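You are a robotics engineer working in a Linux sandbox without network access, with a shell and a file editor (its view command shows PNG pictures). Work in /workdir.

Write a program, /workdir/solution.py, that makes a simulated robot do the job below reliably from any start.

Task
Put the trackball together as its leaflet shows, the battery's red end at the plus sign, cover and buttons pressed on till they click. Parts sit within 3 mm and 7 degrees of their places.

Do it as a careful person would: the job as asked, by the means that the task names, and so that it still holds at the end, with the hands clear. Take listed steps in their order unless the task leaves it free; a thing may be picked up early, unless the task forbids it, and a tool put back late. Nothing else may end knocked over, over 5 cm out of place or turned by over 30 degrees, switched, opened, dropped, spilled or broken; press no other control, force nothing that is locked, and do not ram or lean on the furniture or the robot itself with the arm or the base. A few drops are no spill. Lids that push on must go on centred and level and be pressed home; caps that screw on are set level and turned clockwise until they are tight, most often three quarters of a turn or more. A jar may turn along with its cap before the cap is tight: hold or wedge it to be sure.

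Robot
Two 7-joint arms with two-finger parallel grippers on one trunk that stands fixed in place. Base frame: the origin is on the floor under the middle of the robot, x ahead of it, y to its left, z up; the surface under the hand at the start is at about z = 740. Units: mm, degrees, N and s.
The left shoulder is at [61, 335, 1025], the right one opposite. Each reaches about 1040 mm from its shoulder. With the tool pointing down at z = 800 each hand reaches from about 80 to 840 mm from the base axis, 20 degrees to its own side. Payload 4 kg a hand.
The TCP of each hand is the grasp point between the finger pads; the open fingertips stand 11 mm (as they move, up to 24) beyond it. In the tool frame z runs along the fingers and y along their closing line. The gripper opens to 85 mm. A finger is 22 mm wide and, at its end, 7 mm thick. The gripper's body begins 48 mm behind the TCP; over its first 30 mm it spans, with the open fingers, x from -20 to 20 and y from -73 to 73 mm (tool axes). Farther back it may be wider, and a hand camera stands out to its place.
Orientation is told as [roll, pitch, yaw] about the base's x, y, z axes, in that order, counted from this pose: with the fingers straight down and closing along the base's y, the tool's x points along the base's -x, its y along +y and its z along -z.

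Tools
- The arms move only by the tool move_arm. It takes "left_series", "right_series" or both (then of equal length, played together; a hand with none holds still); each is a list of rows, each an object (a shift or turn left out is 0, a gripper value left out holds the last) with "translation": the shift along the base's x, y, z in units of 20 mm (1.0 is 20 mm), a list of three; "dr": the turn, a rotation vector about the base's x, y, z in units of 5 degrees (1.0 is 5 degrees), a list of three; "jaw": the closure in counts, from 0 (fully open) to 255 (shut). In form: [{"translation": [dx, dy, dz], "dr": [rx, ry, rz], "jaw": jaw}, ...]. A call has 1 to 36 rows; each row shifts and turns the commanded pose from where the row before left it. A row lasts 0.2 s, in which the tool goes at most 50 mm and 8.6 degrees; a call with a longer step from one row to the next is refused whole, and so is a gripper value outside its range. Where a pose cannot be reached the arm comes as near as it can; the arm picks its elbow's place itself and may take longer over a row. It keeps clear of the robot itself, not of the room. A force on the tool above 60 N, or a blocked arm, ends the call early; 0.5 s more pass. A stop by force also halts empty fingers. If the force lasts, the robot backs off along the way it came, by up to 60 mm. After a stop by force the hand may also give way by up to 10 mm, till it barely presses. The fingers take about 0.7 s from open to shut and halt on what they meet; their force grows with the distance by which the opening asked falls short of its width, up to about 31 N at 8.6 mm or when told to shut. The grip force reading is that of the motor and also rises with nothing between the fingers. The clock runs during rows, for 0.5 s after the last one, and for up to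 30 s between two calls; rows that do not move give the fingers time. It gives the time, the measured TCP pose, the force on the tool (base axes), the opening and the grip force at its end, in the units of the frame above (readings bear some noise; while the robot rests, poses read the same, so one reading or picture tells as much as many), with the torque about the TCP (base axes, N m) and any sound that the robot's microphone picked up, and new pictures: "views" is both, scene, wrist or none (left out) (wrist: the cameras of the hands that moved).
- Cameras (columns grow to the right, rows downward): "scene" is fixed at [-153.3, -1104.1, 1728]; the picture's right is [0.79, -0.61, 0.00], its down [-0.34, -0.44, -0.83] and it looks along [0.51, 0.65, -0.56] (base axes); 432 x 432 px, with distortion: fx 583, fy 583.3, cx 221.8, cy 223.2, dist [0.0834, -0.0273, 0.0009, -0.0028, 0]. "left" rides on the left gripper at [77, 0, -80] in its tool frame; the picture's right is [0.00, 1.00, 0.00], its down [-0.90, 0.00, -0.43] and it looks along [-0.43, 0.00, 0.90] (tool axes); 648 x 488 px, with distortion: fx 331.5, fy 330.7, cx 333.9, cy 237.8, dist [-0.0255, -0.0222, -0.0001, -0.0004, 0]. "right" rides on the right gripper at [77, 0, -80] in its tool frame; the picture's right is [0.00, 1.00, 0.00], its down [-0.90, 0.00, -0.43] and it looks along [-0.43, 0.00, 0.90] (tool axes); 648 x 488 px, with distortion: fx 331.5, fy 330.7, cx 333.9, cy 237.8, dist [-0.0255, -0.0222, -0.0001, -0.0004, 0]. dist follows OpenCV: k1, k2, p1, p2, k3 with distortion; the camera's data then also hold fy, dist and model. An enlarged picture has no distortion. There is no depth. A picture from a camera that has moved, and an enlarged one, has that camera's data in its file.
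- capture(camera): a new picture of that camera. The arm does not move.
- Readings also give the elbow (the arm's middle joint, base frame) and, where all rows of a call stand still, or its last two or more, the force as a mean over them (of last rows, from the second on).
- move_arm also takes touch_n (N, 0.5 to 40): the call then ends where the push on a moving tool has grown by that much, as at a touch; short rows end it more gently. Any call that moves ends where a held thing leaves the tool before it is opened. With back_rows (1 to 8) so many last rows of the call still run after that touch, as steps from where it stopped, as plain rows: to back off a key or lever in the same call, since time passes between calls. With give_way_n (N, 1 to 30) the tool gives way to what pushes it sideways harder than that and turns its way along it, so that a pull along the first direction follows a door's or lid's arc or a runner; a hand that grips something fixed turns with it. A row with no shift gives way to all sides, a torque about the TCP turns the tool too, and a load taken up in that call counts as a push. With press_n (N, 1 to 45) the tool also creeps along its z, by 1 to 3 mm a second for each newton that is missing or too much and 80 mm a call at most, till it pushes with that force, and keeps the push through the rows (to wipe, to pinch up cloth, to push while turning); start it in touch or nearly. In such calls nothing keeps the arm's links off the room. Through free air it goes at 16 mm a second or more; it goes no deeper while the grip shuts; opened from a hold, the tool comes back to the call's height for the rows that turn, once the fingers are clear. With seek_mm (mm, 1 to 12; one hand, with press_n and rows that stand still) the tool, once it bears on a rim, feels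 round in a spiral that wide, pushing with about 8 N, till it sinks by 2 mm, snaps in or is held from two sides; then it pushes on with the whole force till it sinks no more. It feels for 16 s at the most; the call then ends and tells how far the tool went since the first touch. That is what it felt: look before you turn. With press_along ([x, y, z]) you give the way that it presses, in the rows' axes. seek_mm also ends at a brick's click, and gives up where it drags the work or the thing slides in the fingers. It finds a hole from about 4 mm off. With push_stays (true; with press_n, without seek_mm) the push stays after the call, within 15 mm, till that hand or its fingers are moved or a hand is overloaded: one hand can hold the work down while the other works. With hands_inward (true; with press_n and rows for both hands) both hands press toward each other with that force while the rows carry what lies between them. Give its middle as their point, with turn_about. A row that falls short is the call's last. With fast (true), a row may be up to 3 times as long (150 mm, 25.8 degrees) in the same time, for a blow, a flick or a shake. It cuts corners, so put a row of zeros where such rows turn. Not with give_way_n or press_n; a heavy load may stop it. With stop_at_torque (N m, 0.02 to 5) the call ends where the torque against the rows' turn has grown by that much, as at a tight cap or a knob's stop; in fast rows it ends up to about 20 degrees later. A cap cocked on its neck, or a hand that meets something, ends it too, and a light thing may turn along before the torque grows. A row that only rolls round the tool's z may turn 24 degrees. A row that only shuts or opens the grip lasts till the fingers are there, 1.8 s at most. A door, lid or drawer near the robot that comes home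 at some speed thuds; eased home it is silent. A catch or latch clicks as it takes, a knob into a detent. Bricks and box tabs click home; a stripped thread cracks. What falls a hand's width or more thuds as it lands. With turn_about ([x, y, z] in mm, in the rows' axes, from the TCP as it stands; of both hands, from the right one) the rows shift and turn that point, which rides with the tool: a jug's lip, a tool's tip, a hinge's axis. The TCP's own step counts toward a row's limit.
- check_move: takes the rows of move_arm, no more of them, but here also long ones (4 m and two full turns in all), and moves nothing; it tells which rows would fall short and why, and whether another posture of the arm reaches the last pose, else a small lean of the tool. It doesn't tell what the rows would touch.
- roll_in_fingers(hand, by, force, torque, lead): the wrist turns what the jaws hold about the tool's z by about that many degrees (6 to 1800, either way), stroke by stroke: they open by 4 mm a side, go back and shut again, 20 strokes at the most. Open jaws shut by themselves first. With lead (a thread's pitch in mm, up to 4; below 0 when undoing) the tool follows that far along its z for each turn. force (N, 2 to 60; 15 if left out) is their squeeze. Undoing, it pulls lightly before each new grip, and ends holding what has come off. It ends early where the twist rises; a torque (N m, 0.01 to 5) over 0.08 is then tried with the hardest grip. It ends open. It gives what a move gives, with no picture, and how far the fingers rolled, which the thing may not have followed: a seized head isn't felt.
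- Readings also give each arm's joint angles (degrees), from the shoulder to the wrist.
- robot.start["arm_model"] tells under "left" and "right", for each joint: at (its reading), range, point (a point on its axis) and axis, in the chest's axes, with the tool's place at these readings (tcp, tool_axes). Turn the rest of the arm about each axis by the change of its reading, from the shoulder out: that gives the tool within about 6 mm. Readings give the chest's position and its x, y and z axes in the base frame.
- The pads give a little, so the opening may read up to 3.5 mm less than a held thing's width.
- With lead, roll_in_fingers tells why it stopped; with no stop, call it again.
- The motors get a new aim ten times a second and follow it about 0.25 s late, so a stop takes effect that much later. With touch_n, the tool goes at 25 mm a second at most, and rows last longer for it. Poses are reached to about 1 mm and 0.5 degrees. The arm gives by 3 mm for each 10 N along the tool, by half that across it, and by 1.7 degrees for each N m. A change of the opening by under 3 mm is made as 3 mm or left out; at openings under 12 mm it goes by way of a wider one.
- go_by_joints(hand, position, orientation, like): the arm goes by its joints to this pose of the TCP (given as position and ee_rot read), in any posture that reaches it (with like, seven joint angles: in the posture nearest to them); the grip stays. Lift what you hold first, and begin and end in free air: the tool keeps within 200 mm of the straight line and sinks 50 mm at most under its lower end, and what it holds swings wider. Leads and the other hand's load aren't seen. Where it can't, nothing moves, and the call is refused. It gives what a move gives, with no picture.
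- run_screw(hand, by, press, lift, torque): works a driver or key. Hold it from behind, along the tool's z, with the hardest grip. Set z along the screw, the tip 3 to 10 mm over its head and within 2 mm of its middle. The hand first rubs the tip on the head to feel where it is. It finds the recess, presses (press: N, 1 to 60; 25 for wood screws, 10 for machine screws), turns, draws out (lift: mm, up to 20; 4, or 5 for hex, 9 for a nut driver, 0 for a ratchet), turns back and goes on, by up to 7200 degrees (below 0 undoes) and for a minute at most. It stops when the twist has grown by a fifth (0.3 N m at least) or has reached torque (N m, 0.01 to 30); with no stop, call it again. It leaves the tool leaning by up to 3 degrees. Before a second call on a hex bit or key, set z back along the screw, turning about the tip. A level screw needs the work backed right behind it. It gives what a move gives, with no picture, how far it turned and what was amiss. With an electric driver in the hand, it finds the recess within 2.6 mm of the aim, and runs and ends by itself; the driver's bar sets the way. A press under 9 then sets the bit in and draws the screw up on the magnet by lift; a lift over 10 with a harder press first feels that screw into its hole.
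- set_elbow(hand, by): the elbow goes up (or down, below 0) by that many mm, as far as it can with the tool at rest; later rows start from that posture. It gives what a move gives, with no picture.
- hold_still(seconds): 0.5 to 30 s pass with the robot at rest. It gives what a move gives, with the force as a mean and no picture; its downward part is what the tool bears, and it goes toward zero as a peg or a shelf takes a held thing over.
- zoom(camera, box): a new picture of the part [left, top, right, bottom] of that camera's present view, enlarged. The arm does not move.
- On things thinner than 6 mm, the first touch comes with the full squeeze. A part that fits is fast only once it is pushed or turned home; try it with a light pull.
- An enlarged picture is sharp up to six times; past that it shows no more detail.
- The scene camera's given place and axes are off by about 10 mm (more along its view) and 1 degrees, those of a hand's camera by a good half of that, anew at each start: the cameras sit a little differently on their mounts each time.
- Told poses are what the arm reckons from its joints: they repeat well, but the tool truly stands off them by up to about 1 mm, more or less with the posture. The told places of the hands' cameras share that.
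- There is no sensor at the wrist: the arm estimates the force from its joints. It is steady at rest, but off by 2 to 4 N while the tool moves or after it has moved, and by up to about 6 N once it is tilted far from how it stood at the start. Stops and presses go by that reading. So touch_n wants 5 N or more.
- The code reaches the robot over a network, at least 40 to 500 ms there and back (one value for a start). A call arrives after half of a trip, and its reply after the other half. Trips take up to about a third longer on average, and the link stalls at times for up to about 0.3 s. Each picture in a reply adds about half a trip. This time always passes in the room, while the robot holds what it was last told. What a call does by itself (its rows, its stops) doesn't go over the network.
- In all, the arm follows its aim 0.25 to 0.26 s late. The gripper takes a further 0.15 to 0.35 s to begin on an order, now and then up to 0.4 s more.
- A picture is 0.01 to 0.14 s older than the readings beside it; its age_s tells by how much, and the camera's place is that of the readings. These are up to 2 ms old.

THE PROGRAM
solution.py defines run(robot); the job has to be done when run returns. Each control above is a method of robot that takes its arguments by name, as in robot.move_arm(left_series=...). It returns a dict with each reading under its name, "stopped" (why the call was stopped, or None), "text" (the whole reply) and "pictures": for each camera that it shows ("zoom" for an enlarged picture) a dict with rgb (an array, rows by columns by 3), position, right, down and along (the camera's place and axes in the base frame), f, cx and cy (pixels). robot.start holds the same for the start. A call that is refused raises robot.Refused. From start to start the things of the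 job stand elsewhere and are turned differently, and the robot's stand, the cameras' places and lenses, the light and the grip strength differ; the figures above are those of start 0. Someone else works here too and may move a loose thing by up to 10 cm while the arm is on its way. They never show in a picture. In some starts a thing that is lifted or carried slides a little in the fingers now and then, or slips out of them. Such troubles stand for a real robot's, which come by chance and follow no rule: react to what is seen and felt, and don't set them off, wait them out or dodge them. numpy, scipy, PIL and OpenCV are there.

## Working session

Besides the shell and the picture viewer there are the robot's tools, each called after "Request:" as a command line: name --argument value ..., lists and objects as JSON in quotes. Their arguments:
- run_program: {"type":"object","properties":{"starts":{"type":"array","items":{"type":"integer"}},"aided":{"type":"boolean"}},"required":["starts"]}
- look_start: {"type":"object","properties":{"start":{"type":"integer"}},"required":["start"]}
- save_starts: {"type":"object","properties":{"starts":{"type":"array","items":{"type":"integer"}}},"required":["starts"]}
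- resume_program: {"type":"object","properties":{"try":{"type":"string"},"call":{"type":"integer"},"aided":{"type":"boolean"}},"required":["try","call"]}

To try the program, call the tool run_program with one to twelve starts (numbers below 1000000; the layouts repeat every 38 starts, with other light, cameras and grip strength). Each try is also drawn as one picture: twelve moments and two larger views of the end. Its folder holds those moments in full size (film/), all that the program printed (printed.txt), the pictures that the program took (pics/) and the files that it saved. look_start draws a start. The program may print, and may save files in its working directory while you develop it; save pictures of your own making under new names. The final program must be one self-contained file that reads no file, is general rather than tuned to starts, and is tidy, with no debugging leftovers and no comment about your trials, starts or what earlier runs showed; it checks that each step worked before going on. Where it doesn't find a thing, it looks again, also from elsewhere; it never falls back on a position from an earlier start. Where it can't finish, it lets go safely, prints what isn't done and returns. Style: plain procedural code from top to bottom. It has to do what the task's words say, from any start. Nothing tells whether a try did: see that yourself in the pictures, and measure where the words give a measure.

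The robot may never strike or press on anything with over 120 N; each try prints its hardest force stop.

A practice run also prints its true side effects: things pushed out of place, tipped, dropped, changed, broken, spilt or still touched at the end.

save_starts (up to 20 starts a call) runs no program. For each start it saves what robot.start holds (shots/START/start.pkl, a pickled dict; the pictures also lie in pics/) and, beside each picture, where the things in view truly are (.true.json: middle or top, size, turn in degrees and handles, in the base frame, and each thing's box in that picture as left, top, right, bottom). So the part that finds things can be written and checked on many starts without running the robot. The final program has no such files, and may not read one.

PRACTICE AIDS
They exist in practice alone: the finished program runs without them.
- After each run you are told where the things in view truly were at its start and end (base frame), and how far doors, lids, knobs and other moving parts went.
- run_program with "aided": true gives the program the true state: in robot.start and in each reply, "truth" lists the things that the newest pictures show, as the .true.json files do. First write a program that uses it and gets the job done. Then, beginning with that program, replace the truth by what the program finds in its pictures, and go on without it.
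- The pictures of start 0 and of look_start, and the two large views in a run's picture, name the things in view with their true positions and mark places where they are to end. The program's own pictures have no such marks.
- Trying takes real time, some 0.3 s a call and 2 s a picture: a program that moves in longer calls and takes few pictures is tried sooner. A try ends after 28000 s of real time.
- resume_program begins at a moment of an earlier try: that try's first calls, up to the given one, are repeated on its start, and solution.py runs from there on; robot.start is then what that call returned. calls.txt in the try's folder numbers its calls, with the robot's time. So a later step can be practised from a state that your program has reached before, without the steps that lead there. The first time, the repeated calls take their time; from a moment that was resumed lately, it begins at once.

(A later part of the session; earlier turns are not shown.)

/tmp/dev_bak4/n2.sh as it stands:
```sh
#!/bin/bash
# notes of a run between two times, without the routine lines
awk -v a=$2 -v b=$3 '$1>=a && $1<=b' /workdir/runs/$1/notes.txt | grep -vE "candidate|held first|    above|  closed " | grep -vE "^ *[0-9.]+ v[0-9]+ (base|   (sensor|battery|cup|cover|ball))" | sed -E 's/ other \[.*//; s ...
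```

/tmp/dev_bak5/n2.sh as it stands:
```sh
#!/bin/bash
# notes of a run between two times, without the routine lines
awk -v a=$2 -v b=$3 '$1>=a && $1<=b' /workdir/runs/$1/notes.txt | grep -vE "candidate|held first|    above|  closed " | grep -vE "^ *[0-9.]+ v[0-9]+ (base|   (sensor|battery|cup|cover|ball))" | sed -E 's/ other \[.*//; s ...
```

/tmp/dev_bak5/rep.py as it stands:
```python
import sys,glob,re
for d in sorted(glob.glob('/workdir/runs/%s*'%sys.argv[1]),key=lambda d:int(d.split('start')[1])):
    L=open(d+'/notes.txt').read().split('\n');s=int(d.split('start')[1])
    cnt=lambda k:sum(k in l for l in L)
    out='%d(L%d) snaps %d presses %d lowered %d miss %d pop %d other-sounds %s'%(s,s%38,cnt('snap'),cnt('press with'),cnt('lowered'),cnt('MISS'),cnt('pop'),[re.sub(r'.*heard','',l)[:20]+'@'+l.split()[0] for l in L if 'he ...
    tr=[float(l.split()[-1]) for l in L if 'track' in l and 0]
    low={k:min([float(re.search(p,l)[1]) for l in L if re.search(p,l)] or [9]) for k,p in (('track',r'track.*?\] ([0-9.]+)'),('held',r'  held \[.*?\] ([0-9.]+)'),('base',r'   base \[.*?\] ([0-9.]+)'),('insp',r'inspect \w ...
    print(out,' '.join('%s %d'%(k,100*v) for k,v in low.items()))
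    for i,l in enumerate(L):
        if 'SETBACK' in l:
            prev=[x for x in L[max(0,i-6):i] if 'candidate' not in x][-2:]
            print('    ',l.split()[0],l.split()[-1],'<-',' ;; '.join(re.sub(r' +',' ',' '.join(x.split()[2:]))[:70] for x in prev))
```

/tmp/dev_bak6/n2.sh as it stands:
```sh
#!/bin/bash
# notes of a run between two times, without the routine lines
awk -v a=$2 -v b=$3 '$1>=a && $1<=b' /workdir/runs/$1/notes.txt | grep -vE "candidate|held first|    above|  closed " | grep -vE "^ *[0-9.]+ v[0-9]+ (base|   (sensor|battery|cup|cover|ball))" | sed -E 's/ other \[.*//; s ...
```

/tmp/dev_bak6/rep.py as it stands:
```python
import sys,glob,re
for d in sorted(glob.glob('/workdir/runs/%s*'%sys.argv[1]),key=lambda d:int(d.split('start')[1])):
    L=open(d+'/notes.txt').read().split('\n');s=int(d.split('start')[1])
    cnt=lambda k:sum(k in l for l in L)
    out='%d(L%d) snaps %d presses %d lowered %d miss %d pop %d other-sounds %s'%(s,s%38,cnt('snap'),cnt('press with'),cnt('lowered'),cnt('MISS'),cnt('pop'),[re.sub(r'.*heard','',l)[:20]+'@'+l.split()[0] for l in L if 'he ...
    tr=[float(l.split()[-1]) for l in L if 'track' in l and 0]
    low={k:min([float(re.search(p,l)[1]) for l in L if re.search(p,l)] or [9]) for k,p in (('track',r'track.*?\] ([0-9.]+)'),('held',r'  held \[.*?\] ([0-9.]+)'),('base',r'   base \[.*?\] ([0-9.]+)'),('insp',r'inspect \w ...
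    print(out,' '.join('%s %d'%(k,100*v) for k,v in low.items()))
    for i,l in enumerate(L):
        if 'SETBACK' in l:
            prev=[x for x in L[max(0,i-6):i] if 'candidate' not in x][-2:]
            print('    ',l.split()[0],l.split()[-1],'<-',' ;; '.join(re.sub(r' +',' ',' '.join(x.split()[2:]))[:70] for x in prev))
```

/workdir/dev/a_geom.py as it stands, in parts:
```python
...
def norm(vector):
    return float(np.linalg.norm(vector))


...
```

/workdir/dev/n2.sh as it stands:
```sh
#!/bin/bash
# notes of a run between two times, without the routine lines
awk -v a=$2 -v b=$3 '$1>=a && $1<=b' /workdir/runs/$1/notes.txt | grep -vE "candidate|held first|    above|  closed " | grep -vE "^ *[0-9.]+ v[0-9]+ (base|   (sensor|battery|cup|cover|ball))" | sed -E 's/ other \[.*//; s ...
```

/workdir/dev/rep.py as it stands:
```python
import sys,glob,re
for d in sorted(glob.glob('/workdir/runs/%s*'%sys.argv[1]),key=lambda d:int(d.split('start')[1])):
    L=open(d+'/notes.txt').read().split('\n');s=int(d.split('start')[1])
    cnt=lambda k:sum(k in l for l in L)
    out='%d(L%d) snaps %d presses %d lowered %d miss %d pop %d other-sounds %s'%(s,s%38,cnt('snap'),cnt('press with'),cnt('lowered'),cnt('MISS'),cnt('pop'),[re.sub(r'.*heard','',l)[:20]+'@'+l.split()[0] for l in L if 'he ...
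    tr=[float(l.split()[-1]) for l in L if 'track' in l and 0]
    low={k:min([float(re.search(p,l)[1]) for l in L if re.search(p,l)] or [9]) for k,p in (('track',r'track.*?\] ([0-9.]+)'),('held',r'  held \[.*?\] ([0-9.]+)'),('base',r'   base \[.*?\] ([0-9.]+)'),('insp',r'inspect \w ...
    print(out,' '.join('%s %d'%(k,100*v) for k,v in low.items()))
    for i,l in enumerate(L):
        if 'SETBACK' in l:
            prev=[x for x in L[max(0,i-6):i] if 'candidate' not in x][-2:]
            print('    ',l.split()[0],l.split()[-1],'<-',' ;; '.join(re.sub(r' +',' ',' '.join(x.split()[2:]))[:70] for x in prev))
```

```bash
cd /workdir/dev && python3 rep.py 043 | cut -c1-260; ls /workdir/runs/043_start190; cat /workdir/runs/043_start190/printed.txt; head -5 /workdir/runs/043_start190/calls.txt | cut -c1-200
cat > chk.py <<'EOF'
import sys, numpy as np
# start: base x y yaw | sensor x y z yaw | cup x y z | ball x y z | cover x y z yaw | button x y z yaw | button x y z yaw
for line in sys.stdin:
    if not line.strip(): continue
    s, rest = line.split(":"); P = [np.array(p.split(), float) for p in rest.split("|")]
    bx, by, a = P[0]; c, n = np.cos(np.radians(a)), np.sin(np.radians(a))
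    seats = [[(0, 26.15, 755, 0)], [(0, 26.15, 769, None)], [(0, 26.15, 782, None)], [(0, -43, 763, 0)]] + [[(47.1, 22.3, 763, 0), (-47.1, 22.3, 763, 0)]] * 2
    D, A = [], []
    for p, ss in zip(P[1:], seats):
        q = np.array([c * (p[0] - bx) + n * (p[1] - by), -n * (p[0] - bx) + c * (p[1] - by), p[2]])
        D.append(min(np.linalg.norm(q - t[:3]) for t in ss))
        if ss[0][3] is not None: A.append(abs((p[3] - a + 90) % 180 - 90))
    print(s, "mm", np.round(D, 1), "deg", A)
EOF
python3 chk.py <<'EOF'
190: 655 -89 -86|681 -87 755 94|681 -86 769|681 -86 782|612 -92 763 94|673 -40 763 94|680 -134 763 -86
191: 535 -55 -82|561 -52 755 97|561 -52 769|561 -52 782|492 -61 763 98|550 -6 763 -84|563 -99 763 -83
192: 625 0 -84|651 2 755 96|651 3 769|651 3 782|582 -5 763 96|652 -44 763 -85|642 49 763 -85
193: 579 -74 -82|605 -71 755 -81|605 -72 769|605 -72 782|536 -80 763 98|593 -24 763 -82|607 -117 763 98
194: 535 50 84|510 53 755 -96|510 52 769|510 52 782|578 46 763 -96|509 6 763 -96|518 99 763 84
195: 545 132 -98|571 129 755 82|571 128 769|571 128 782|503 138 763 82|561 83 763 -99|573 176 763 -99
196: 567 170 19|558 195 755 19|560 195 769|560 195 782|581 129 763 -161|605 206 763 19|516 176 763 -162
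197: 638 -34 -179|638 -61 755 1|639 -60 769|639 -60 782|637 9 763 1|591 -57 763 1|685 -55 763 1
198: 581 10 -90|607 11 755 90|607 11 769|607 11 782|538 10 763 90|603 -37 763 -90|603 57 763 90
199: 643 32 -83|670 35 755 -83|668 35 769|668 35 782|601 27 763 -83|659 81 763 -83|671 -12 763 97
200: 630 94 -92|657 93 755 -92|656 94 769|656 94 782|587 96 763 -92|654 141 763 88|651 47 763 88
201: 679 17 -96|705 14 755 -96|704 14 769|704 14 782|636 21 763 -96|705 62 763 -96|696 -32 763 85
EOF
```

```text
190(L0) snaps 3 presses 3 lowered 8 miss 0 pop 0 other-sounds [] track 83 held 71 base 72 insp 79 still 79
     100.9 ['sensor'] <- down [-0.35 0.6 -0.17 -0.15 -0.03 0.26] ;; closed 0.00
     236.3 ['battery'] <- held [-0.19 0.09 0.85 -0.07 -0. 0.23] 1.00 ;; [move_arm] ["stopped in row 5 (left hand): the force on the tool chang
191(L1) snaps 3 presses 3 lowered 7 miss 0 pop 0 other-sounds [] track 79 held 78 base 68 insp 65 still 66
192(L2) snaps 3 presses 3 lowered 7 miss 0 pop 0 other-sounds [] track 0 held 79 base 62 insp 68 still 64
     146.3 ['cup'] <- track cup 1 [-0.26 -0.88 0.74 -1.55 0.42 -0. ] 0.89 [ 0.03 0.27 -0.74  ;; track cup 1 [ 1.85 -4.05 0.44 0.38 0.19 0. ] 0.00 [-0.06 -0.03 -0.44 -
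193(L3) snaps 3 presses 3 lowered 7 miss 0 pop 0 other-sounds [] track 86 held 79 base 85 insp 76 still 71
194(L4) snaps 3 presses 3 lowered 10 miss 0 pop 0 other-sounds [] track 88 held 75 base 80 insp 75 still 75
195(L5) snaps 3 presses 3 lowered 8 miss 0 pop 0 other-sounds [] track 73 held 59 base 78 insp 72 still 78
196(L6) snaps 3 presses 3 lowered 12 miss 0 pop 0 other-sounds [] track 79 held 67 base 80 insp 78 still 79
197(L7) snaps 3 presses 3 lowered 7 miss 0 pop 0 other-sounds [] track 77 held 70 base 83 insp 76 still 85
198(L8) snaps 3 presses 3 lowered 7 miss 0 pop 0 other-sounds [] track 84 held 72 base 81 insp 75 still 84
199(L9) snaps 3 presses 3 lowered 8 miss 0 pop 0 other-sounds [] track 83 held 78 base 75 insp 68 still 70
200(L10) snaps 3 presses 3 lowered 7 miss 0 pop 0 other-sounds [] track 85 held 66 base 65 insp 77 still 74
201(L11) snaps 3 presses 2 lowered 8 miss 0 pop 0 other-sounds [] track 76 held 71 base 75 insp 69 still 68
calls.txt
film
film.png
notes.txt
pics
printed.txt
solution.py
views.pkl
The trackball is assembled.
1 2.6 s go_by_joints
2 6.3 s go_by_joints
3 9.2 s move_arm
4 9.4 s capture
5 11.7 s move_arm
190 mm [0.2 1.2 1.2 0.1 1.1 0.7] deg [np.float64(0.0), np.float64(0.0), np.float64(0.0), np.float64(0.0)]
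191 mm [0.6 0.6 0.6 0.4 0.9 0.8] deg [np.float64(1.0), np.float64(0.0), np.float64(2.0), np.float64(1.0)]
192 mm [0.7 0.3 0.3 0.6 0.5 0.3] deg [np.float64(0.0), np.float64(0.0), np.float64(1.0), np.float64(1.0)]
193 mm [0.6 1.6 1.6 0.4 1.5 0.8] deg [np.float64(1.0), np.float64(0.0), np.float64(0.0), np.float64(0.0)]
194 mm [1.  1.2 1.2 0.5 1.2 0.3] deg [np.float64(0.0), np.float64(0.0), np.float64(0.0), np.float64(0.0)]
195 mm [0.6 0.4 0.4 0.6 0.9 0.8] deg [np.float64(0.0), np.float64(0.0), np.float64(1.0), np.float64(1.0)]
196 mm [0.6 1.5 1.5 0.3 0.8 0.8] deg [np.float64(0.0), np.float64(0.0), np.float64(0.0), np.float64(1.0)]
197 mm [1.  0.6 0.6 0.2 0.3 0.7] deg [np.float64(0.0), np.float64(0.0), np.float64(0.0), np.float64(0.0)]
198 mm [1.  1.  1.  0.  0.3 0.3] deg [np.float64(0.0), np.float64(0.0), np.float64(0.0), np.float64(0.0)]
199 mm [1.1 1.  1.  0.7 0.6 0.1] deg [np.float64(0.0), np.float64(0.0), np.float64(0.0), np.float64(0.0)]
200 mm [0.9 0.9 0.9 0.5 0.7 0.9] deg [np.float64(0.0), np.float64(0.0), np.float64(0.0), np.float64(0.0)]
201 mm [0.3 1.  1.  0.5 1.2 0.3] deg [np.float64(0.0), np.float64(0.0), np.float64(0.0), np.float64(1.0)]
```

```bash
cd /workdir/dev && ./n2.sh 043_start190 90 290 230 | grep -v "track\|button \[" | head -60
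```

```text
92.8 v15 pick at [578.4 110.79 740. ] 83.71 open 38 
96.4 v15 down [-0.35 0.6 -0.17 -0.15 -0.03 0.26]
100.9 v15 SETBACK ['sensor']
133.2 v24 base [ 0.12 -0.11 -0.4 0.03 0.06 0.06] 0.73 704
133.2 v24 PLAN sensor right 24 [83.48 -0. -0. ] [-85.53 -0. 0. ] [ 0. 0. 25.45] 1.33 False
166.9 v26 pick at [569.19 41.81 740. ] 83.38 open 38 
170.6 v26 down [-0.07 -0.2 0.02 -0.24 -0.09 -0.1 ]
172.2 v27 grip [ 0.84 0.11 0.08 -0. 0.08 -0.01] 0.99 
179.9 v28 held [-0.12 -0.06 0.12 -0. 0.05 -0.1 ] 0.97 
179.9 v29 base [-0.71 -1.06 -0.18 0.01 -0. -0.07] 0.97 113
181.7 v30 held [-0.12 -0.06 0.12 0. 0.05 -0.06] 0.97 
181.7 v31 base [ 0.03 -0.02 -0.18 -0. -0.02 -0.04] 0.98 84
184.6 v31 STOP 3 the force on the tool chang
184.6 v31 lowered (0, 0) [ 0.2 1.21 11.63] fall 0.00 [-0.6 -0.3 0.3]
187.3 v31 STOP 4 the force on the tool chang
187.3 v31 lowered (0, 0.5) [0.08 0.6 0.72] fall 0.00 [0.5 0.3 0.3]
196.1 v33 base [-0.23 0.4 -0.22 0.01 0.03 0.1 ] 0.98 378
196.1 v33 inspect sensor 0.96 [[0.58 1.14]] 
196.1 v33 PLAN battery left 50 [175.15 10. -0. ] [-90. 10. -0.] [ 0. 0. 17.16] 6.41 True
218.7 v35 pick at [736.45 31.78 751.1 ] -94.75 open 64 
222.3 v35 down [ 0.05 -0.04 -0.02 0.18 0.06 -0.03]
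224.4 v36 grip [ 0.07 -0.13 0.05 0.09 -0. -0.28] 0.95 
226.2 v36 set down [600. 40. 747.]
229.5 v37 held [-0.19 0.09 0.85 -0.07 -0. 0.23] 1.00 
233.1 v37 STOP 5 the force on the tool change
236.3 v37 SETBACK ['battery']
236.3 v37 PLAN battery right 14 [ 0.09 -0.06 0. ] [-85.54 -0. 0. ] [ 0. 0. 20.49] 1.00 False
253.6 v39 pick at [599.17 38.63 747.1 ] 0.05 open 28 
258.0 v39 down [ 0.1 0.66 1.08 0.04 -0.02 0.06]
259.7 v40 grip [ 0.17 0.06 0.05 -0. 0.08 0.03] 1.00 
264.7 v41 held [-0.05 0.01 0.98 -0. 0.34 -0.07] 1.00 
264.7 v42 base [ 0.25 -0.35 -0.26 0.01 0.02 0.04] 1.00 104
266.6 v43 held [ 0.03 -0.05 -0.1 0. -0.01 -0.04] 0.98 
266.6 v44 base [-0.09 -0.01 -0.17 0.02 0. -0.03] 0.94 101
270.7 v44 lowered (0, 0) [-0.02 -0.26 0.67] fall 0.00 [ 0.7 -0.3 0.5]
278.9 v46 base [ 0.06 0.53 0.02 -0.03 0.03 -0.16] 0.93 365
278.9 v46 inspect battery 0.97 [[1.33 0.38]] 
278.9 v46 still sensor 0.79 (0.49496477156109214, 0.5891871640948879)
278.9 v46 PLAN cup right 52 [178.42 10. -0. ] [-175.68 10. 0. ] [-1.56 0. 24.66] 0.42 False
284.4 v48 pick at [654.04 106.22 740. ] -2.37 open 66 
288.0 v48 down [ 0.05 -0.65 -0.21 0.2 -0.07 -0.26]
```

Request:
run_program --starts '[202,203,204,205,206,207,208,209,210,211,212,213]'

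```text
start 202: the program ran to its end; ended at 394 s after 237 calls; force stops 0; side effects: none; picture: runs/044_start202/film.png
truly, at the start (base frame, mm): trackball base middle [543.0, -33.0, 754.0], turned 127.0 degrees; sensor board middle [535.0, 138.0, 745.0], turned -136.0 degrees; blue battery middle [629.0, 161.0, 747.0], turned 90.0 degrees; bearing cup middle [466.0, 164.0, 748.0], turned -99.0 degrees; trackball ball middle [635.0, -177.0, 766.0], turned -110.0 degrees; palm cover middle [470.0, -219.0, 752.0], turned -99.0 degrees; click button middle [558.0, -169.0, 758.0], turned -96.0 degrees; click button middle [544.0, -232.0, 757.0], turned 174.0 degrees; green damper box middle [496.0, -385.0, 758.0], turned -93.0 degrees; red spring box middle [401.0, -385.0, 758.0], turned -85.0 degrees; button holder middle [556.0, -191.0, 747.0], turned -96.0 degrees; wax tin middle [501.0, 255.0, 758.0], turned -90.0 degrees; orange stabiliser box middle [486.0, -495.0, 758.0], turned -87.0 degrees; oil bottle middle [501.0, 328.0, 778.0], turned -90.0 degrees; ball stand middle [635.0, -177.0, 744.0], turned -110.0 degrees; polish bottle middle [501.0, 395.0, 793.0], turned -90.0 degrees
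truly, at the end (base frame, mm): trackball base middle [542.0, -33.0, 754.0], turned 127.0 degrees; sensor board middle [521.0, -49.0, 755.0], turned -53.0 degrees; bearing cup middle [521.0, -50.0, 769.0], turned 11.0 degrees; trackball ball middle [521.0, -50.0, 782.0], turned -28.0 degrees; palm cover middle [577.0, -7.0, 763.0], turned -53.0 degrees; click button middle [553.0, -84.0, 763.0], turned -53.0 degrees; click button middle [496.0, -9.0, 763.0], turned -54.0 degrees; purple cable box middle [391.0, -495.0, 758.0], turned -96.0 degrees; polish bottle middle [501.0, 395.0, 793.0], turned -90.0 degrees; teal keycap box middle [296.0, -495.0, 758.0], turned -86.0 degrees; red spring box middle [401.0, -385.0, 758.0], turned -85.0 degrees; orange stabiliser box middle [486.0, -495.0, 758.0], turned -87.0 degrees; yellow switch box middle [306.0, -385.0, 758.0], turned -98.0 degrees; green damper box middle [496.0, -385.0, 758.0], turned -93.0 degrees; oil bottle middle [501.0, 328.0, 778.0], turned -90.0 degrees; brown carton left wall middle [376.0, -675.0, 748.0], turned to 2.0 degrees (shut 90.0, open 0.0)
truly, parts that move: brown carton left wall turns from 90 (shut) to 0 (open) degrees: 2 at the start, 2 to 2 on the way, 2 at the end; brown carton left top flap turns from 90 (shut) to 0 (open) degrees: 0 at the start, 0 to 0 on the way, 0 at the end
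The trackball is assembled.

start 203: the program ran to its end; ended at 374 s after 233 calls; force stops 0; side effects: none; picture: runs/044_start203/film.png
truly, at the start (base frame, mm): trackball base middle [703.0, 41.0, 754.0], turned 2.0 degrees; sensor board middle [599.0, 266.0, 745.0], turned 42.0 degrees; blue battery middle [683.0, 178.0, 747.0], turned 168.0 degrees; bearing cup middle [576.0, 139.0, 748.0], turned -86.0 degrees; trackball ball middle [728.0, -108.0, 766.0], turned -96.0 degrees; palm cover middle [577.0, -147.0, 752.0], turned -139.0 degrees; click button middle [580.0, -3.0, 751.0], turned 168.0 degrees; click button middle [643.0, -73.0, 757.0], turned 76.0 degrees; wax tin middle [601.0, 355.0, 758.0], turned -90.0 degrees; oil bottle middle [601.0, 428.0, 778.0], turned -90.0 degrees; red spring box middle [501.0, -285.0, 758.0], turned -85.0 degrees; yellow switch box middle [406.0, -285.0, 758.0], turned -98.0 degrees; green damper box middle [596.0, -285.0, 758.0], turned -93.0 degrees; polish bottle middle [601.0, 495.0, 793.0], turned -90.0 degrees; purple cable box middle [491.0, -395.0, 758.0], turned -96.0 degrees; orange stabiliser box middle [586.0, -395.0, 758.0], turned -87.0 degrees
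truly, at the end (base frame, mm): trackball base middle [703.0, 41.0, 754.0], turned 2.0 degrees; sensor board middle [703.0, 67.0, 755.0], turned -178.0 degrees; bearing cup middle [703.0, 67.0, 769.0], turned 156.0 degrees; trackball ball middle [703.0, 67.0, 782.0], turned -95.0 degrees; palm cover middle [705.0, -2.0, 763.0], turned 2.0 degrees; click button middle [655.0, 62.0, 763.0], turned -178.0 degrees; click button middle [749.0, 65.0, 763.0], turned -178.0 degrees; teal keycap box middle [396.0, -395.0, 758.0], turned -86.0 degrees; brown carton left bottom flap middle [391.0, -575.0, 748.0], turned to 0.0 degrees (shut 90.0, open 0.0); purple cable box middle [491.0, -395.0, 758.0], turned -96.0 degrees; brown carton left wall middle [476.0, -575.0, 748.0], turned to 2.0 degrees (shut 90.0, open 0.0); brown carton front bottom flap middle [387.0, -610.0, 742.0], turned to 0.0 degrees (shut 90.0, open 0.0); yellow switch box middle [406.0, -285.0, 758.0], turned -98.0 degrees; brown carton middle [476.0, -610.0, 742.0], turned -90.0 degrees; orange stabiliser box middle [586.0, -395.0, 758.0], turned -87.0 degrees; red spring box middle [501.0, -285.0, 758.0], turned -85.0 degrees
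truly, parts that move: brown carton left bottom flap turns from 90 (shut) to 0 (open) degrees: 0 at the start, 0 to 0 on the way, 0 at the end; brown carton left wall turns from 90 (shut) to 0 (open) degrees: 2 at the start, 2 to 2 on the way, 2 at the end; brown carton front bottom flap turns from 90 (shut) to 0 (open) degrees: 0 at the start, 0 to 0 on the way, 0 at the end
The trackball is assembled.

start 204: the program ran to its end; ended at 402 s after 238 calls; force stops 0; side effects: none; picture: runs/044_start204/film.png
truly, at the start (base frame, mm): trackball base middle [666.0, 14.0, 754.0], turned -87.0 degrees; sensor board middle [683.0, 201.0, 745.0], turned -5.0 degrees; blue battery middle [700.0, 137.0, 751.0], turned -68.0 degrees; bearing cup middle [575.0, 128.0, 748.0], turned -85.0 degrees; trackball ball middle [765.0, -49.0, 762.0], turned 99.0 degrees; palm cover middle [569.0, -138.0, 752.0], turned -70.0 degrees; click button middle [653.0, -92.0, 758.0], turned -84.0 degrees; click button middle [658.0, -136.0, 758.0], turned -84.0 degrees; red spring box middle [501.0, -335.0, 758.0], turned -85.0 degrees; yellow switch box middle [406.0, -335.0, 758.0], turned -98.0 degrees; green damper box middle [596.0, -335.0, 758.0], turned -93.0 degrees; purple cable box middle [491.0, -445.0, 758.0], turned -96.0 degrees; teal keycap box middle [396.0, -445.0, 758.0], turned -86.0 degrees; orange stabiliser box middle [586.0, -445.0, 758.0], turned -87.0 degrees; button holder middle [656.0, -114.0, 747.0], turned -84.0 degrees; ball stand middle [731.0, -135.0, 744.0], turned -90.0 degrees
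truly, at the end (base frame, mm): trackball base middle [666.0, 14.0, 754.0], turned -87.0 degrees; sensor board middle [692.0, 14.0, 755.0], turned 93.0 degrees; bearing cup middle [692.0, 15.0, 769.0], turned -20.0 degrees; trackball ball middle [692.0, 15.0, 782.0], turned 73.0 degrees; palm cover middle [623.0, 12.0, 763.0], turned 93.0 degrees; click button middle [686.0, 62.0, 763.0], turned -87.0 degrees; click button middle [691.0, -32.0, 763.0], turned -88.0 degrees; teal keycap box middle [396.0, -445.0, 758.0], turned -86.0 degrees; purple cable box middle [491.0, -445.0, 758.0], turned -96.0 degrees; yellow switch box middle [406.0, -335.0, 758.0], turned -98.0 degrees; brown carton left bottom flap middle [391.0, -625.0, 748.0], turned to 0.0 degrees (shut 90.0, open 0.0); red spring box middle [501.0, -335.0, 758.0], turned -85.0 degrees; polish bottle middle [601.0, 445.0, 793.0], turned -90.0 degrees; brown carton left wall middle [476.0, -625.0, 748.0], turned to 2.0 degrees (shut 90.0, open 0.0); orange stabiliser box middle [586.0, -445.0, 758.0], turned -87.0 degrees; brown carton front bottom flap middle [387.0, -660.0, 742.0], turned to 0.0 degrees (shut 90.0, open 0.0)
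truly, parts that move: brown carton left bottom flap turns from 90 (shut) to 0 (open) degrees: 0 at the start, 0 to 0 on the way, 0 at the end; brown carton left wall turns from 90 (shut) to 0 (open) degrees: 2 at the start, 2 to 2 on the way, 2 at the end; brown carton front bottom flap turns from 90 (shut) to 0 (open) degrees: 0 at the start, 0 to 0 on the way, 0 at the end
The trackball is assembled.

start 205: the program ran to its end; ended at 471 s after 278 calls; force stops 0; side effects: none; picture: runs/044_start205/film.png
truly, at the start (base frame, mm): trackball base middle [593.0, 115.0, 754.0], turned -169.0 degrees; sensor board middle [637.0, 233.0, 745.0], turned -103.0 degrees; blue battery middle [705.0, 276.0, 747.0], turned 28.0 degrees; bearing cup middle [571.0, 284.0, 748.0], turned 116.0 degrees; trackball ball middle [734.0, -162.0, 762.0], turned 38.0 degrees; palm cover middle [578.0, -3.0, 752.0], turned 180.0 degrees; click button middle [728.0, -31.0, 751.0], turned 78.0 degrees; click button middle [633.0, -116.0, 758.0], turned -98.0 degrees; yellow switch box middle [406.0, -285.0, 758.0], turned -98.0 degrees; wax tin middle [601.0, 355.0, 758.0], turned -90.0 degrees; red spring box middle [501.0, -285.0, 758.0], turned -85.0 degrees; oil bottle middle [601.0, 428.0, 778.0], turned -90.0 degrees; polish bottle middle [601.0, 495.0, 793.0], turned -90.0 degrees; green damper box middle [596.0, -285.0, 758.0], turned -93.0 degrees; teal keycap box middle [396.0, -395.0, 758.0], turned -86.0 degrees; purple cable box middle [491.0, -395.0, 758.0], turned -96.0 degrees
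truly, at the end (base frame, mm): trackball base middle [594.0, 115.0, 754.0], turned -169.0 degrees; sensor board middle [599.0, 89.0, 755.0], turned -169.0 degrees; bearing cup middle [599.0, 89.0, 769.0], turned 87.0 degrees; trackball ball middle [599.0, 89.0, 782.0], turned 49.0 degrees; palm cover middle [585.0, 157.0, 763.0], turned 11.0 degrees; click button middle [552.0, 84.0, 763.0], turned 11.0 degrees; click button middle [644.0, 102.0, 763.0], turned -169.0 degrees; teal keycap box middle [396.0, -395.0, 758.0], turned -86.0 degrees; brown carton left bottom flap middle [391.0, -575.0, 748.0], turned to 0.0 degrees (shut 90.0, open 0.0); purple cable box middle [491.0, -395.0, 758.0], turned -96.0 degrees; brown carton left wall middle [476.0, -575.0, 748.0], turned to 2.0 degrees (shut 90.0, open 0.0); brown carton front bottom flap middle [387.0, -610.0, 742.0], turned to 0.0 degrees (shut 90.0, open 0.0); yellow switch box middle [406.0, -285.0, 758.0], turned -98.0 degrees; polish bottle middle [601.0, 495.0, 793.0], turned -90.0 degrees; brown carton middle [476.0, -610.0, 742.0], turned -90.0 degrees; oil bottle middle [601.0, 428.0, 778.0], turned -90.0 degrees
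truly, parts that move: brown carton left bottom flap turns from 90 (shut) to 0 (open) degrees: 0 at the start, 0 to 0 on the way, 0 at the end; brown carton left wall turns from 90 (shut) to 0 (open) degrees: 2 at the start, 2 to 2 on the way, 2 at the end; brown carton front bottom flap turns from 90 (shut) to 0 (open) degrees: 0 at the start, 0 to 0 on the way, 0 at the end
The trackball is assembled.

start 206: the program ran to its end; ended at 352 s after 228 calls; force stops 0; side effects: none; picture: runs/044_start206/film.png
truly, at the start (base frame, mm): trackball base middle [608.0, 0.0, 754.0], turned -90.0 degrees; sensor board middle [574.0, 214.0, 745.0], turned 137.0 degrees; blue battery middle [652.0, 127.0, 747.0], turned -24.0 degrees; bearing cup middle [554.0, 143.0, 748.0], turned -81.0 degrees; trackball ball middle [685.0, -116.0, 766.0], turned -85.0 degrees; palm cover middle [530.0, -195.0, 752.0], turned -59.0 degrees; click button middle [611.0, -113.0, 758.0], turned -90.0 degrees; click button middle [611.0, -157.0, 758.0], turned -90.0 degrees; green damper box middle [546.0, -335.0, 758.0], turned -93.0 degrees; button holder middle [611.0, -135.0, 747.0], turned -90.0 degrees; red spring box middle [451.0, -335.0, 758.0], turned -85.0 degrees; yellow switch box middle [356.0, -335.0, 758.0], turned -98.0 degrees; ball stand middle [685.0, -116.0, 744.0], turned -85.0 degrees; orange stabiliser box middle [536.0, -445.0, 758.0], turned -87.0 degrees; purple cable box middle [441.0, -445.0, 758.0], turned -96.0 degrees; wax tin middle [551.0, 305.0, 758.0], turned -90.0 degrees
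truly, at the end (base frame, mm): trackball base middle [608.0, 0.0, 754.0], turned -90.0 degrees; sensor board middle [635.0, 0.0, 755.0], turned -90.0 degrees; blue battery middle [566.0, 0.0, 757.0], turned -90.0 degrees; bearing cup middle [635.0, 1.0, 769.0], turned -20.0 degrees; trackball ball middle [635.0, 1.0, 782.0], turned 81.0 degrees; palm cover middle [565.0, 0.0, 763.0], turned 90.0 degrees; click button middle [630.0, -47.0, 763.0], turned -91.0 degrees; click button middle [631.0, 47.0, 763.0], turned 91.0 degrees; teal keycap box middle [346.0, -445.0, 758.0], turned -86.0 degrees; purple cable box middle [441.0, -445.0, 758.0], turned -96.0 degrees; polish bottle middle [551.0, 445.0, 793.0], turned -90.0 degrees; yellow switch box middle [356.0, -335.0, 758.0], turned -98.0 degrees; red spring box middle [451.0, -335.0, 758.0], turned -85.0 degrees; orange stabiliser box middle [536.0, -445.0, 758.0], turned -87.0 degrees; oil bottle middle [551.0, 378.0, 778.0], turned -90.0 degrees; brown carton left bottom flap middle [341.0, -625.0, 748.0], turned to 0.0 degrees (shut 90.0, open 0.0)
truly, parts that move: brown carton left bottom flap turns from 90 (shut) to 0 (open) degrees: 0 at the start, 0 to 0 on the way, 0 at the end; brown carton left wall turns from 90 (shut) to 0 (open) degrees: 2 at the start, 2 to 2 on the way, 2 at the end
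The trackball is assembled.

start 207: the program ran to its end; ended at 434 s after 231 calls; force stops 0; side effects: none; picture: runs/044_start207/film.png
truly, at the start (base frame, mm): trackball base middle [635.0, -3.0, 754.0], turned -91.0 degrees; sensor board middle [514.0, -4.0, 745.0], turned 15.0 degrees; blue battery middle [618.0, 108.0, 747.0], turned 150.0 degrees; bearing cup middle [540.0, 177.0, 748.0], turned 80.0 degrees; trackball ball middle [689.0, -134.0, 766.0], turned -87.0 degrees; palm cover middle [520.0, -208.0, 752.0], turned -98.0 degrees; click button middle [529.0, -105.0, 751.0], turned 115.0 degrees; click button middle [578.0, -210.0, 751.0], turned 170.0 degrees; wax tin middle [551.0, 305.0, 758.0], turned -90.0 degrees; red spring box middle [451.0, -335.0, 758.0], turned -85.0 degrees; green damper box middle [546.0, -335.0, 758.0], turned -93.0 degrees; oil bottle middle [551.0, 378.0, 778.0], turned -90.0 degrees; yellow switch box middle [356.0, -335.0, 758.0], turned -98.0 degrees; purple cable box middle [441.0, -445.0, 758.0], turned -96.0 degrees; card cradle middle [691.0, 150.0, 744.0], turned -90.0 degrees; orange stabiliser box middle [536.0, -445.0, 758.0], turned -87.0 degrees
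truly, at the end (base frame, mm): trackball base middle [635.0, -3.0, 754.0], turned -91.0 degrees; sensor board middle [661.0, -3.0, 755.0], turned -91.0 degrees; bearing cup middle [661.0, -5.0, 769.0], turned 139.0 degrees; trackball ball middle [661.0, -5.0, 782.0], turned -73.0 degrees; palm cover middle [592.0, -3.0, 763.0], turned 89.0 degrees; click button middle [656.0, -51.0, 763.0], turned 89.0 degrees; click button middle [657.0, 43.0, 763.0], turned -91.0 degrees; teal keycap box middle [346.0, -445.0, 758.0], turned -86.0 degrees; purple cable box middle [441.0, -445.0, 758.0], turned -96.0 degrees; polish bottle middle [551.0, 445.0, 793.0], turned -90.0 degrees; yellow switch box middle [356.0, -335.0, 758.0], turned -98.0 degrees; red spring box middle [451.0, -335.0, 758.0], turned -85.0 degrees; orange stabiliser box middle [536.0, -445.0, 758.0], turned -87.0 degrees; brown carton left bottom flap middle [341.0, -625.0, 748.0], turned to 0.0 degrees (shut 90.0, open 0.0); brown carton left wall middle [426.0, -625.0, 748.0], turned to 2.0 degrees (shut 90.0, open 0.0); green damper box middle [546.0, -335.0, 758.0], turned -93.0 degrees
truly, parts that move: brown carton left bottom flap turns from 90 (shut) to 0 (open) degrees: 0 at the start, 0 to 0 on the way, 0 at the end; brown carton left wall turns from 90 (shut) to 0 (open) degrees: 2 at the start, 2 to 2 on the way, 2 at the end
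The trackball is assembled.

start 208: the program ran to its end; ended at 402 s after 234 calls; force stops 0; side effects: none; picture: runs/044_start208/film.png
truly, at the start (base frame, mm): trackball base middle [546.0, 62.0, 754.0], turned -65.0 degrees; sensor board middle [570.0, 219.0, 745.0], turned -87.0 degrees; blue battery middle [624.0, 263.0, 747.0], turned 69.0 degrees; bearing cup middle [505.0, 268.0, 748.0], turned 166.0 degrees; trackball ball middle [638.0, -153.0, 762.0], turned 40.0 degrees; palm cover middle [473.0, -133.0, 752.0], turned 87.0 degrees; click button middle [546.0, -74.0, 758.0], turned -86.0 degrees; click button middle [527.0, -136.0, 757.0], turned 19.0 degrees; wax tin middle [501.0, 355.0, 758.0], turned -90.0 degrees; card cradle middle [641.0, 200.0, 744.0], turned -90.0 degrees; oil bottle middle [501.0, 428.0, 778.0], turned -90.0 degrees; red spring box middle [401.0, -285.0, 758.0], turned -85.0 degrees; green damper box middle [496.0, -285.0, 758.0], turned -93.0 degrees; polish bottle middle [501.0, 495.0, 793.0], turned -90.0 degrees; yellow switch box middle [306.0, -285.0, 758.0], turned -98.0 degrees; button holder middle [548.0, -97.0, 747.0], turned -86.0 degrees
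truly, at the end (base frame, mm): trackball base middle [546.0, 62.0, 754.0], turned -65.0 degrees; sensor board middle [570.0, 72.0, 755.0], turned 115.0 degrees; bearing cup middle [570.0, 73.0, 769.0], turned -110.0 degrees; trackball ball middle [570.0, 73.0, 782.0], turned -115.0 degrees; palm cover middle [507.0, 43.0, 763.0], turned -65.0 degrees; click button middle [586.0, 28.0, 763.0], turned -65.0 degrees; click button middle [546.0, 113.0, 763.0], turned -65.0 degrees; polish bottle middle [501.0, 495.0, 793.0], turned -90.0 degrees; purple cable box middle [391.0, -395.0, 758.0], turned -96.0 degrees; oil bottle middle [501.0, 428.0, 778.0], turned -90.0 degrees; teal keycap box middle [296.0, -395.0, 758.0], turned -86.0 degrees; orange stabiliser box middle [486.0, -395.0, 758.0], turned -87.0 degrees; brown carton left wall middle [376.0, -575.0, 748.0], turned to 2.0 degrees (shut 90.0, open 0.0); brown carton left top flap middle [461.0, -575.0, 748.0], turned to 0.0 degrees (shut 90.0, open 0.0); brown carton left bottom flap middle [291.0, -575.0, 748.0], turned to 0.0 degrees (shut 90.0, open 0.0); wax tin middle [501.0, 355.0, 758.0], turned -90.0 degrees
truly, parts that move: brown carton left wall turns from 90 (shut) to 0 (open) degrees: 2 at the start, 2 to 2 on the way, 2 at the end; brown carton left top flap turns from 90 (shut) to 0 (open) degrees: 0 at the start, 0 to 0 on the way, 0 at the end; brown carton left bottom flap turns from 90 (shut) to 0 (open) degrees: 0 at the start, 0 to 0 on the way, 0 at the end
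The trackball is assembled.

start 209: the program ran to its end; ended at 433 s after 236 calls; force stops 0; side effects: none; picture: runs/044_start209/film.png
truly, at the start (base frame, mm): trackball base middle [560.0, -18.0, 754.0], turned -99.0 degrees; sensor board middle [440.0, -34.0, 745.0], turned 4.0 degrees; blue battery middle [550.0, 160.0, 747.0], turned -42.0 degrees; bearing cup middle [459.0, -168.0, 748.0], turned 104.0 degrees; trackball ball middle [648.0, -93.0, 762.0], turned 176.0 degrees; palm cover middle [479.0, -255.0, 752.0], turned 6.0 degrees; click button middle [547.0, -139.0, 758.0], turned -90.0 degrees; click button middle [571.0, -256.0, 751.0], turned -61.0 degrees; wax tin middle [501.0, 255.0, 758.0], turned -90.0 degrees; oil bottle middle [501.0, 328.0, 778.0], turned -90.0 degrees; polish bottle middle [501.0, 395.0, 793.0], turned -90.0 degrees; card cradle middle [641.0, 100.0, 744.0], turned -90.0 degrees; button holder middle [547.0, -161.0, 747.0], turned -90.0 degrees; green damper box middle [496.0, -385.0, 758.0], turned -93.0 degrees; red spring box middle [401.0, -385.0, 758.0], turned -85.0 degrees; ball stand middle [636.0, -205.0, 744.0], turned -88.0 degrees
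truly, at the end (base frame, mm): trackball base middle [560.0, -18.0, 754.0], turned -99.0 degrees; sensor board middle [585.0, -22.0, 755.0], turned -100.0 degrees; bearing cup middle [585.0, -22.0, 769.0], turned 5.0 degrees; trackball ball middle [585.0, -22.0, 782.0], turned 180.0 degrees; palm cover middle [517.0, -10.0, 763.0], turned 81.0 degrees; click button middle [589.0, 25.0, 763.0], turned 81.0 degrees; click button middle [574.0, -67.0, 763.0], turned -100.0 degrees; purple cable box middle [391.0, -495.0, 758.0], turned -96.0 degrees; teal keycap box middle [296.0, -495.0, 758.0], turned -86.0 degrees; red spring box middle [401.0, -385.0, 758.0], turned -85.0 degrees; orange stabiliser box middle [486.0, -495.0, 758.0], turned -87.0 degrees; yellow switch box middle [306.0, -385.0, 758.0], turned -98.0 degrees; green damper box middle [496.0, -385.0, 758.0], turned -93.0 degrees; oil bottle middle [501.0, 328.0, 778.0], turned -90.0 degrees; brown carton left wall middle [376.0, -675.0, 748.0], turned to 2.0 degrees (shut 90.0, open 0.0); brown carton left top flap middle [461.0, -675.0, 748.0], turned to 0.0 degrees (shut 90.0, open 0.0)
truly, parts that move: brown carton left wall turns from 90 (shut) to 0 (open) degrees: 2 at the start, 2 to 2 on the way, 2 at the end; brown carton left top flap turns from 90 (shut) to 0 (open) degrees: 0 at the start, 0 to 0 on the way, 0 at the end
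The trackball is assembled.

start 210: the program ran to its end; ended at 397 s after 233 calls; force stops 0; side effects: none; picture: runs/044_start210/film.png
truly, at the start (base frame, mm): trackball base middle [637.0, 15.0, 754.0], turned -91.0 degrees; sensor board middle [518.0, 60.0, 745.0], turned 13.0 degrees; blue battery middle [671.0, 161.0, 751.0], turned -119.0 degrees; bearing cup middle [528.0, 192.0, 748.0], turned 91.0 degrees; trackball ball middle [684.0, -191.0, 762.0], turned 68.0 degrees; palm cover middle [512.0, -61.0, 752.0], turned -79.0 degrees; click button middle [678.0, -104.0, 751.0], turned 90.0 degrees; click button middle [549.0, -146.0, 751.0], turned 2.0 degrees; red spring box middle [451.0, -335.0, 758.0], turned -85.0 degrees; green damper box middle [546.0, -335.0, 758.0], turned -93.0 degrees; yellow switch box middle [356.0, -335.0, 758.0], turned -98.0 degrees; purple cable box middle [441.0, -445.0, 758.0], turned -96.0 degrees; orange stabiliser box middle [536.0, -445.0, 758.0], turned -87.0 degrees; button holder middle [611.0, -135.0, 747.0], turned -90.0 degrees; teal keycap box middle [346.0, -445.0, 758.0], turned -86.0 degrees; ball stand middle [681.0, -135.0, 744.0], turned -90.0 degrees
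truly, at the end (base frame, mm): trackball base middle [637.0, 15.0, 754.0], turned -91.0 degrees; sensor board middle [663.0, 14.0, 755.0], turned -91.0 degrees; bearing cup middle [663.0, 14.0, 769.0], turned 148.0 degrees; trackball ball middle [663.0, 14.0, 782.0], turned -113.0 degrees; palm cover middle [594.0, 16.0, 763.0], turned -91.0 degrees; click button middle [657.0, -32.0, 763.0], turned 89.0 degrees; click button middle [660.0, 62.0, 763.0], turned 88.0 degrees; teal keycap box middle [346.0, -445.0, 758.0], turned -86.0 degrees; purple cable box middle [441.0, -445.0, 758.0], turned -96.0 degrees; polish bottle middle [551.0, 445.0, 793.0], turned -90.0 degrees; yellow switch box middle [356.0, -335.0, 758.0], turned -98.0 degrees; red spring box middle [451.0, -335.0, 758.0], turned -85.0 degrees; orange stabiliser box middle [536.0, -445.0, 758.0], turned -87.0 degrees; oil bottle middle [551.0, 378.0, 778.0], turned -90.0 degrees; brown carton left bottom flap middle [341.0, -625.0, 748.0], turned to 0.0 degrees (shut 90.0, open 0.0); brown carton left wall middle [426.0, -625.0, 748.0], turned to 2.0 degrees (shut 90.0, open 0.0)
truly, parts that move: brown carton left bottom flap turns from 90 (shut) to 0 (open) degrees: 0 at the start, 0 to 0 on the way, 0 at the end; brown carton left wall turns from 90 (shut) to 0 (open) degrees: 2 at the start, 2 to 2 on the way, 2 at the end
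The trackball is assembled.

start 211: the program ran to its end; ended at 369 s after 229 calls; force stops 0; side effects: none; picture: runs/044_start211/film.png
truly, at the start (base frame, mm): trackball base middle [632.0, -109.0, 754.0], turned -87.0 degrees; sensor board middle [525.0, 72.0, 745.0], turned -9.0 degrees; blue battery middle [674.0, 42.0, 751.0], turned -106.0 degrees; bearing cup middle [588.0, 8.0, 748.0], turned -17.0 degrees; trackball ball middle [683.0, -291.0, 762.0], turned -144.0 degrees; palm cover middle [520.0, -291.0, 752.0], turned -55.0 degrees; click button middle [611.0, -213.0, 758.0], turned -90.0 degrees; click button middle [611.0, -257.0, 758.0], turned -90.0 degrees; green damper box middle [546.0, -435.0, 758.0], turned -93.0 degrees; red spring box middle [451.0, -435.0, 758.0], turned -85.0 degrees; button holder middle [611.0, -235.0, 747.0], turned -90.0 degrees; wax tin middle [551.0, 205.0, 758.0], turned -90.0 degrees; ball stand middle [681.0, -235.0, 744.0], turned -90.0 degrees; orange stabiliser box middle [536.0, -545.0, 758.0], turned -87.0 degrees; card cradle middle [674.0, 42.0, 744.0], turned -106.0 degrees; yellow switch box middle [356.0, -435.0, 758.0], turned -98.0 degrees
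truly, at the end (base frame, mm): trackball base middle [632.0, -109.0, 754.0], turned -87.0 degrees; sensor board middle [658.0, -107.0, 755.0], turned 93.0 degrees; blue battery middle [589.0, -111.0, 757.0], turned -87.0 degrees; bearing cup middle [657.0, -107.0, 769.0], turned 46.0 degrees; trackball ball middle [657.0, -107.0, 782.0], turned 39.0 degrees; palm cover middle [589.0, -111.0, 763.0], turned 93.0 degrees; click button middle [651.0, -61.0, 763.0], turned -87.0 degrees; click button middle [656.0, -155.0, 763.0], turned -87.0 degrees; yellow switch box middle [356.0, -435.0, 758.0], turned -98.0 degrees; red spring box middle [451.0, -435.0, 758.0], turned -85.0 degrees; teal keycap box middle [346.0, -545.0, 758.0], turned -86.0 degrees; purple cable box middle [441.0, -545.0, 758.0], turned -96.0 degrees; green damper box middle [546.0, -435.0, 758.0], turned -93.0 degrees; polish bottle middle [551.0, 345.0, 793.0], turned -90.0 degrees; orange stabiliser box middle [536.0, -545.0, 758.0], turned -87.0 degrees; oil bottle middle [551.0, 278.0, 778.0], turned -90.0 degrees
The trackball is assembled.

start 212: the program ran to its end; ended at 919 s after 411 calls; force stops 0; side effects: none; picture: runs/044_start212/film.png
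truly, at the start (base frame, mm): trackball base middle [647.0, 140.0, 754.0], turned -91.0 degrees; sensor board middle [521.0, 72.0, 745.0], turned -97.0 degrees; blue battery middle [689.0, 308.0, 747.0], turned -16.0 degrees; bearing cup middle [595.0, 302.0, 748.0], turned -170.0 degrees; trackball ball middle [692.0, 9.0, 762.0], turned -87.0 degrees; palm cover middle [524.0, -27.0, 752.0], turned 56.0 degrees; click button middle [601.0, 36.0, 750.0], turned 97.0 degrees; click button middle [606.0, -53.0, 758.0], turned -87.0 degrees; wax tin middle [551.0, 405.0, 758.0], turned -90.0 degrees; oil bottle middle [551.0, 478.0, 778.0], turned -90.0 degrees; polish bottle middle [551.0, 545.0, 793.0], turned -90.0 degrees; card cradle middle [691.0, 250.0, 744.0], turned -90.0 degrees; red spring box middle [451.0, -235.0, 758.0], turned -85.0 degrees; yellow switch box middle [356.0, -235.0, 758.0], turned -98.0 degrees; green damper box middle [546.0, -235.0, 758.0], turned -93.0 degrees; button holder middle [605.0, -31.0, 747.0], turned -87.0 degrees
truly, at the end (base frame, mm): trackball base middle [647.0, 140.0, 754.0], turned -91.0 degrees; bearing cup middle [674.0, 139.0, 769.0], turned -100.0 degrees; trackball ball middle [674.0, 139.0, 782.0], turned 106.0 degrees; palm cover middle [604.0, 141.0, 763.0], turned -91.0 degrees; click button middle [671.0, 187.0, 763.0], turned -92.0 degrees; click button middle [668.0, 93.0, 763.0], turned 89.0 degrees; brown carton left bottom flap middle [341.0, -525.0, 748.0], turned to 0.0 degrees (shut 90.0, open 0.0); brown carton left wall middle [426.0, -525.0, 748.0], turned to 2.0 degrees (shut 90.0, open 0.0); teal keycap box middle [346.0, -345.0, 758.0], turned -86.0 degrees; purple cable box middle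 [441.0, -345.0, 758.0], turned -96.0 degrees; brown carton front bottom flap middle [337.0, -560.0, 742.0], turned to 0.0 degrees (shut 90.0, open 0.0); brown carton middle [426.0, -560.0, 742.0], turned -90.0 degrees; polish bottle middle [551.0, 545.0, 793.0], turned -90.0 degrees; oil bottle middle [551.0, 478.0, 778.0], turned -90.0 degrees; brown carton left top flap middle [511.0, -525.0, 748.0], turned to 0.0 degrees (shut 90.0, open 0.0); wax tin middle [551.0, 405.0, 758.0], turned -90.0 degrees
truly, parts that move: brown carton left bottom flap turns from 90 (shut) to 0 (open) degrees: 0 at the start, 0 to 0 on the way, 0 at the end; brown carton left wall turns from 90 (shut) to 0 (open) degrees: 2 at the start, 2 to 2 on the way, 2 at the end; brown carton front bottom flap turns from 90 (shut) to 0 (open) degrees: 0 at the start, 0 to 0 on the way, 0 at the end; brown carton left top flap turns from 90 (shut) to 0 (open) degrees: 0 at the start, 0 to 0 on the way, 0 at the end; brown carton front top flap turns from 90 (shut) to 0 (open) degrees: 0 at the start, 0 to 0 on the way, 0 at the end
The trackball is assembled.

start 213: the program ran to its end; ended at 501 s after 286 calls; force stops 0; side effects: none; picture: runs/044_start213/film.png
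truly, at the start (base frame, mm): trackball base middle [566.0, -14.0, 754.0], turned -1.0 degrees; sensor board middle [435.0, -155.0, 745.0], turned -74.0 degrees; blue battery middle [551.0, 158.0, 747.0], turned 57.0 degrees; bearing cup middle [469.0, 182.0, 748.0], turned 10.0 degrees; trackball ball middle [636.0, -136.0, 762.0], turned -45.0 degrees; palm cover middle [494.0, -163.0, 752.0], turned -96.0 degrees; click button middle [561.0, -163.0, 758.0], turned -90.0 degrees; click button middle [561.0, -207.0, 758.0], turned -90.0 degrees; green damper box middle [496.0, -385.0, 758.0], turned -93.0 degrees; wax tin middle [501.0, 255.0, 758.0], turned -90.0 degrees; red spring box middle [401.0, -385.0, 758.0], turned -85.0 degrees; oil bottle middle [501.0, 328.0, 778.0], turned -90.0 degrees; button holder middle [561.0, -185.0, 747.0], turned -90.0 degrees; yellow switch box middle [306.0, -385.0, 758.0], turned -98.0 degrees; polish bottle middle [501.0, 395.0, 793.0], turned -90.0 degrees; orange stabiliser box middle [486.0, -495.0, 758.0], turned -87.0 degrees
truly, at the end (base frame, mm): trackball base middle [566.0, -14.0, 754.0], turned -1.0 degrees; sensor board middle [566.0, 12.0, 755.0], turned 179.0 degrees; bearing cup middle [565.0, 12.0, 769.0], turned 157.0 degrees; trackball ball middle [565.0, 12.0, 782.0], turned -151.0 degrees; palm cover middle [565.0, -57.0, 763.0], turned -1.0 degrees; click button middle [519.0, 9.0, 763.0], turned 179.0 degrees; click button middle [613.0, 7.0, 763.0], turned 179.0 degrees; purple cable box middle [391.0, -495.0, 758.0], turned -96.0 degrees; polish bottle middle [501.0, 395.0, 793.0], turned -90.0 degrees; red spring box middle [401.0, -385.0, 758.0], turned -85.0 degrees; teal keycap box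 middle [296.0, -495.0, 758.0], turned -86.0 degrees; orange stabiliser box middle [486.0, -495.0, 758.0], turned -87.0 degrees; yellow switch box middle [306.0, -385.0, 758.0], turned -98.0 degrees; green damper box middle [496.0, -385.0, 758.0], turned -93.0 degrees; oil bottle middle [501.0, 328.0, 778.0], turned -90.0 degrees; brown carton left wall middle [376.0, -675.0, 748.0], turned to 2.0 degrees (shut 90.0, open 0.0)
truly, parts that move: brown carton left wall turns from 90 (shut) to 0 (open) degrees: 2 at the start, 2 to 2 on the way, 2 at the end
The trackball is assembled.
```

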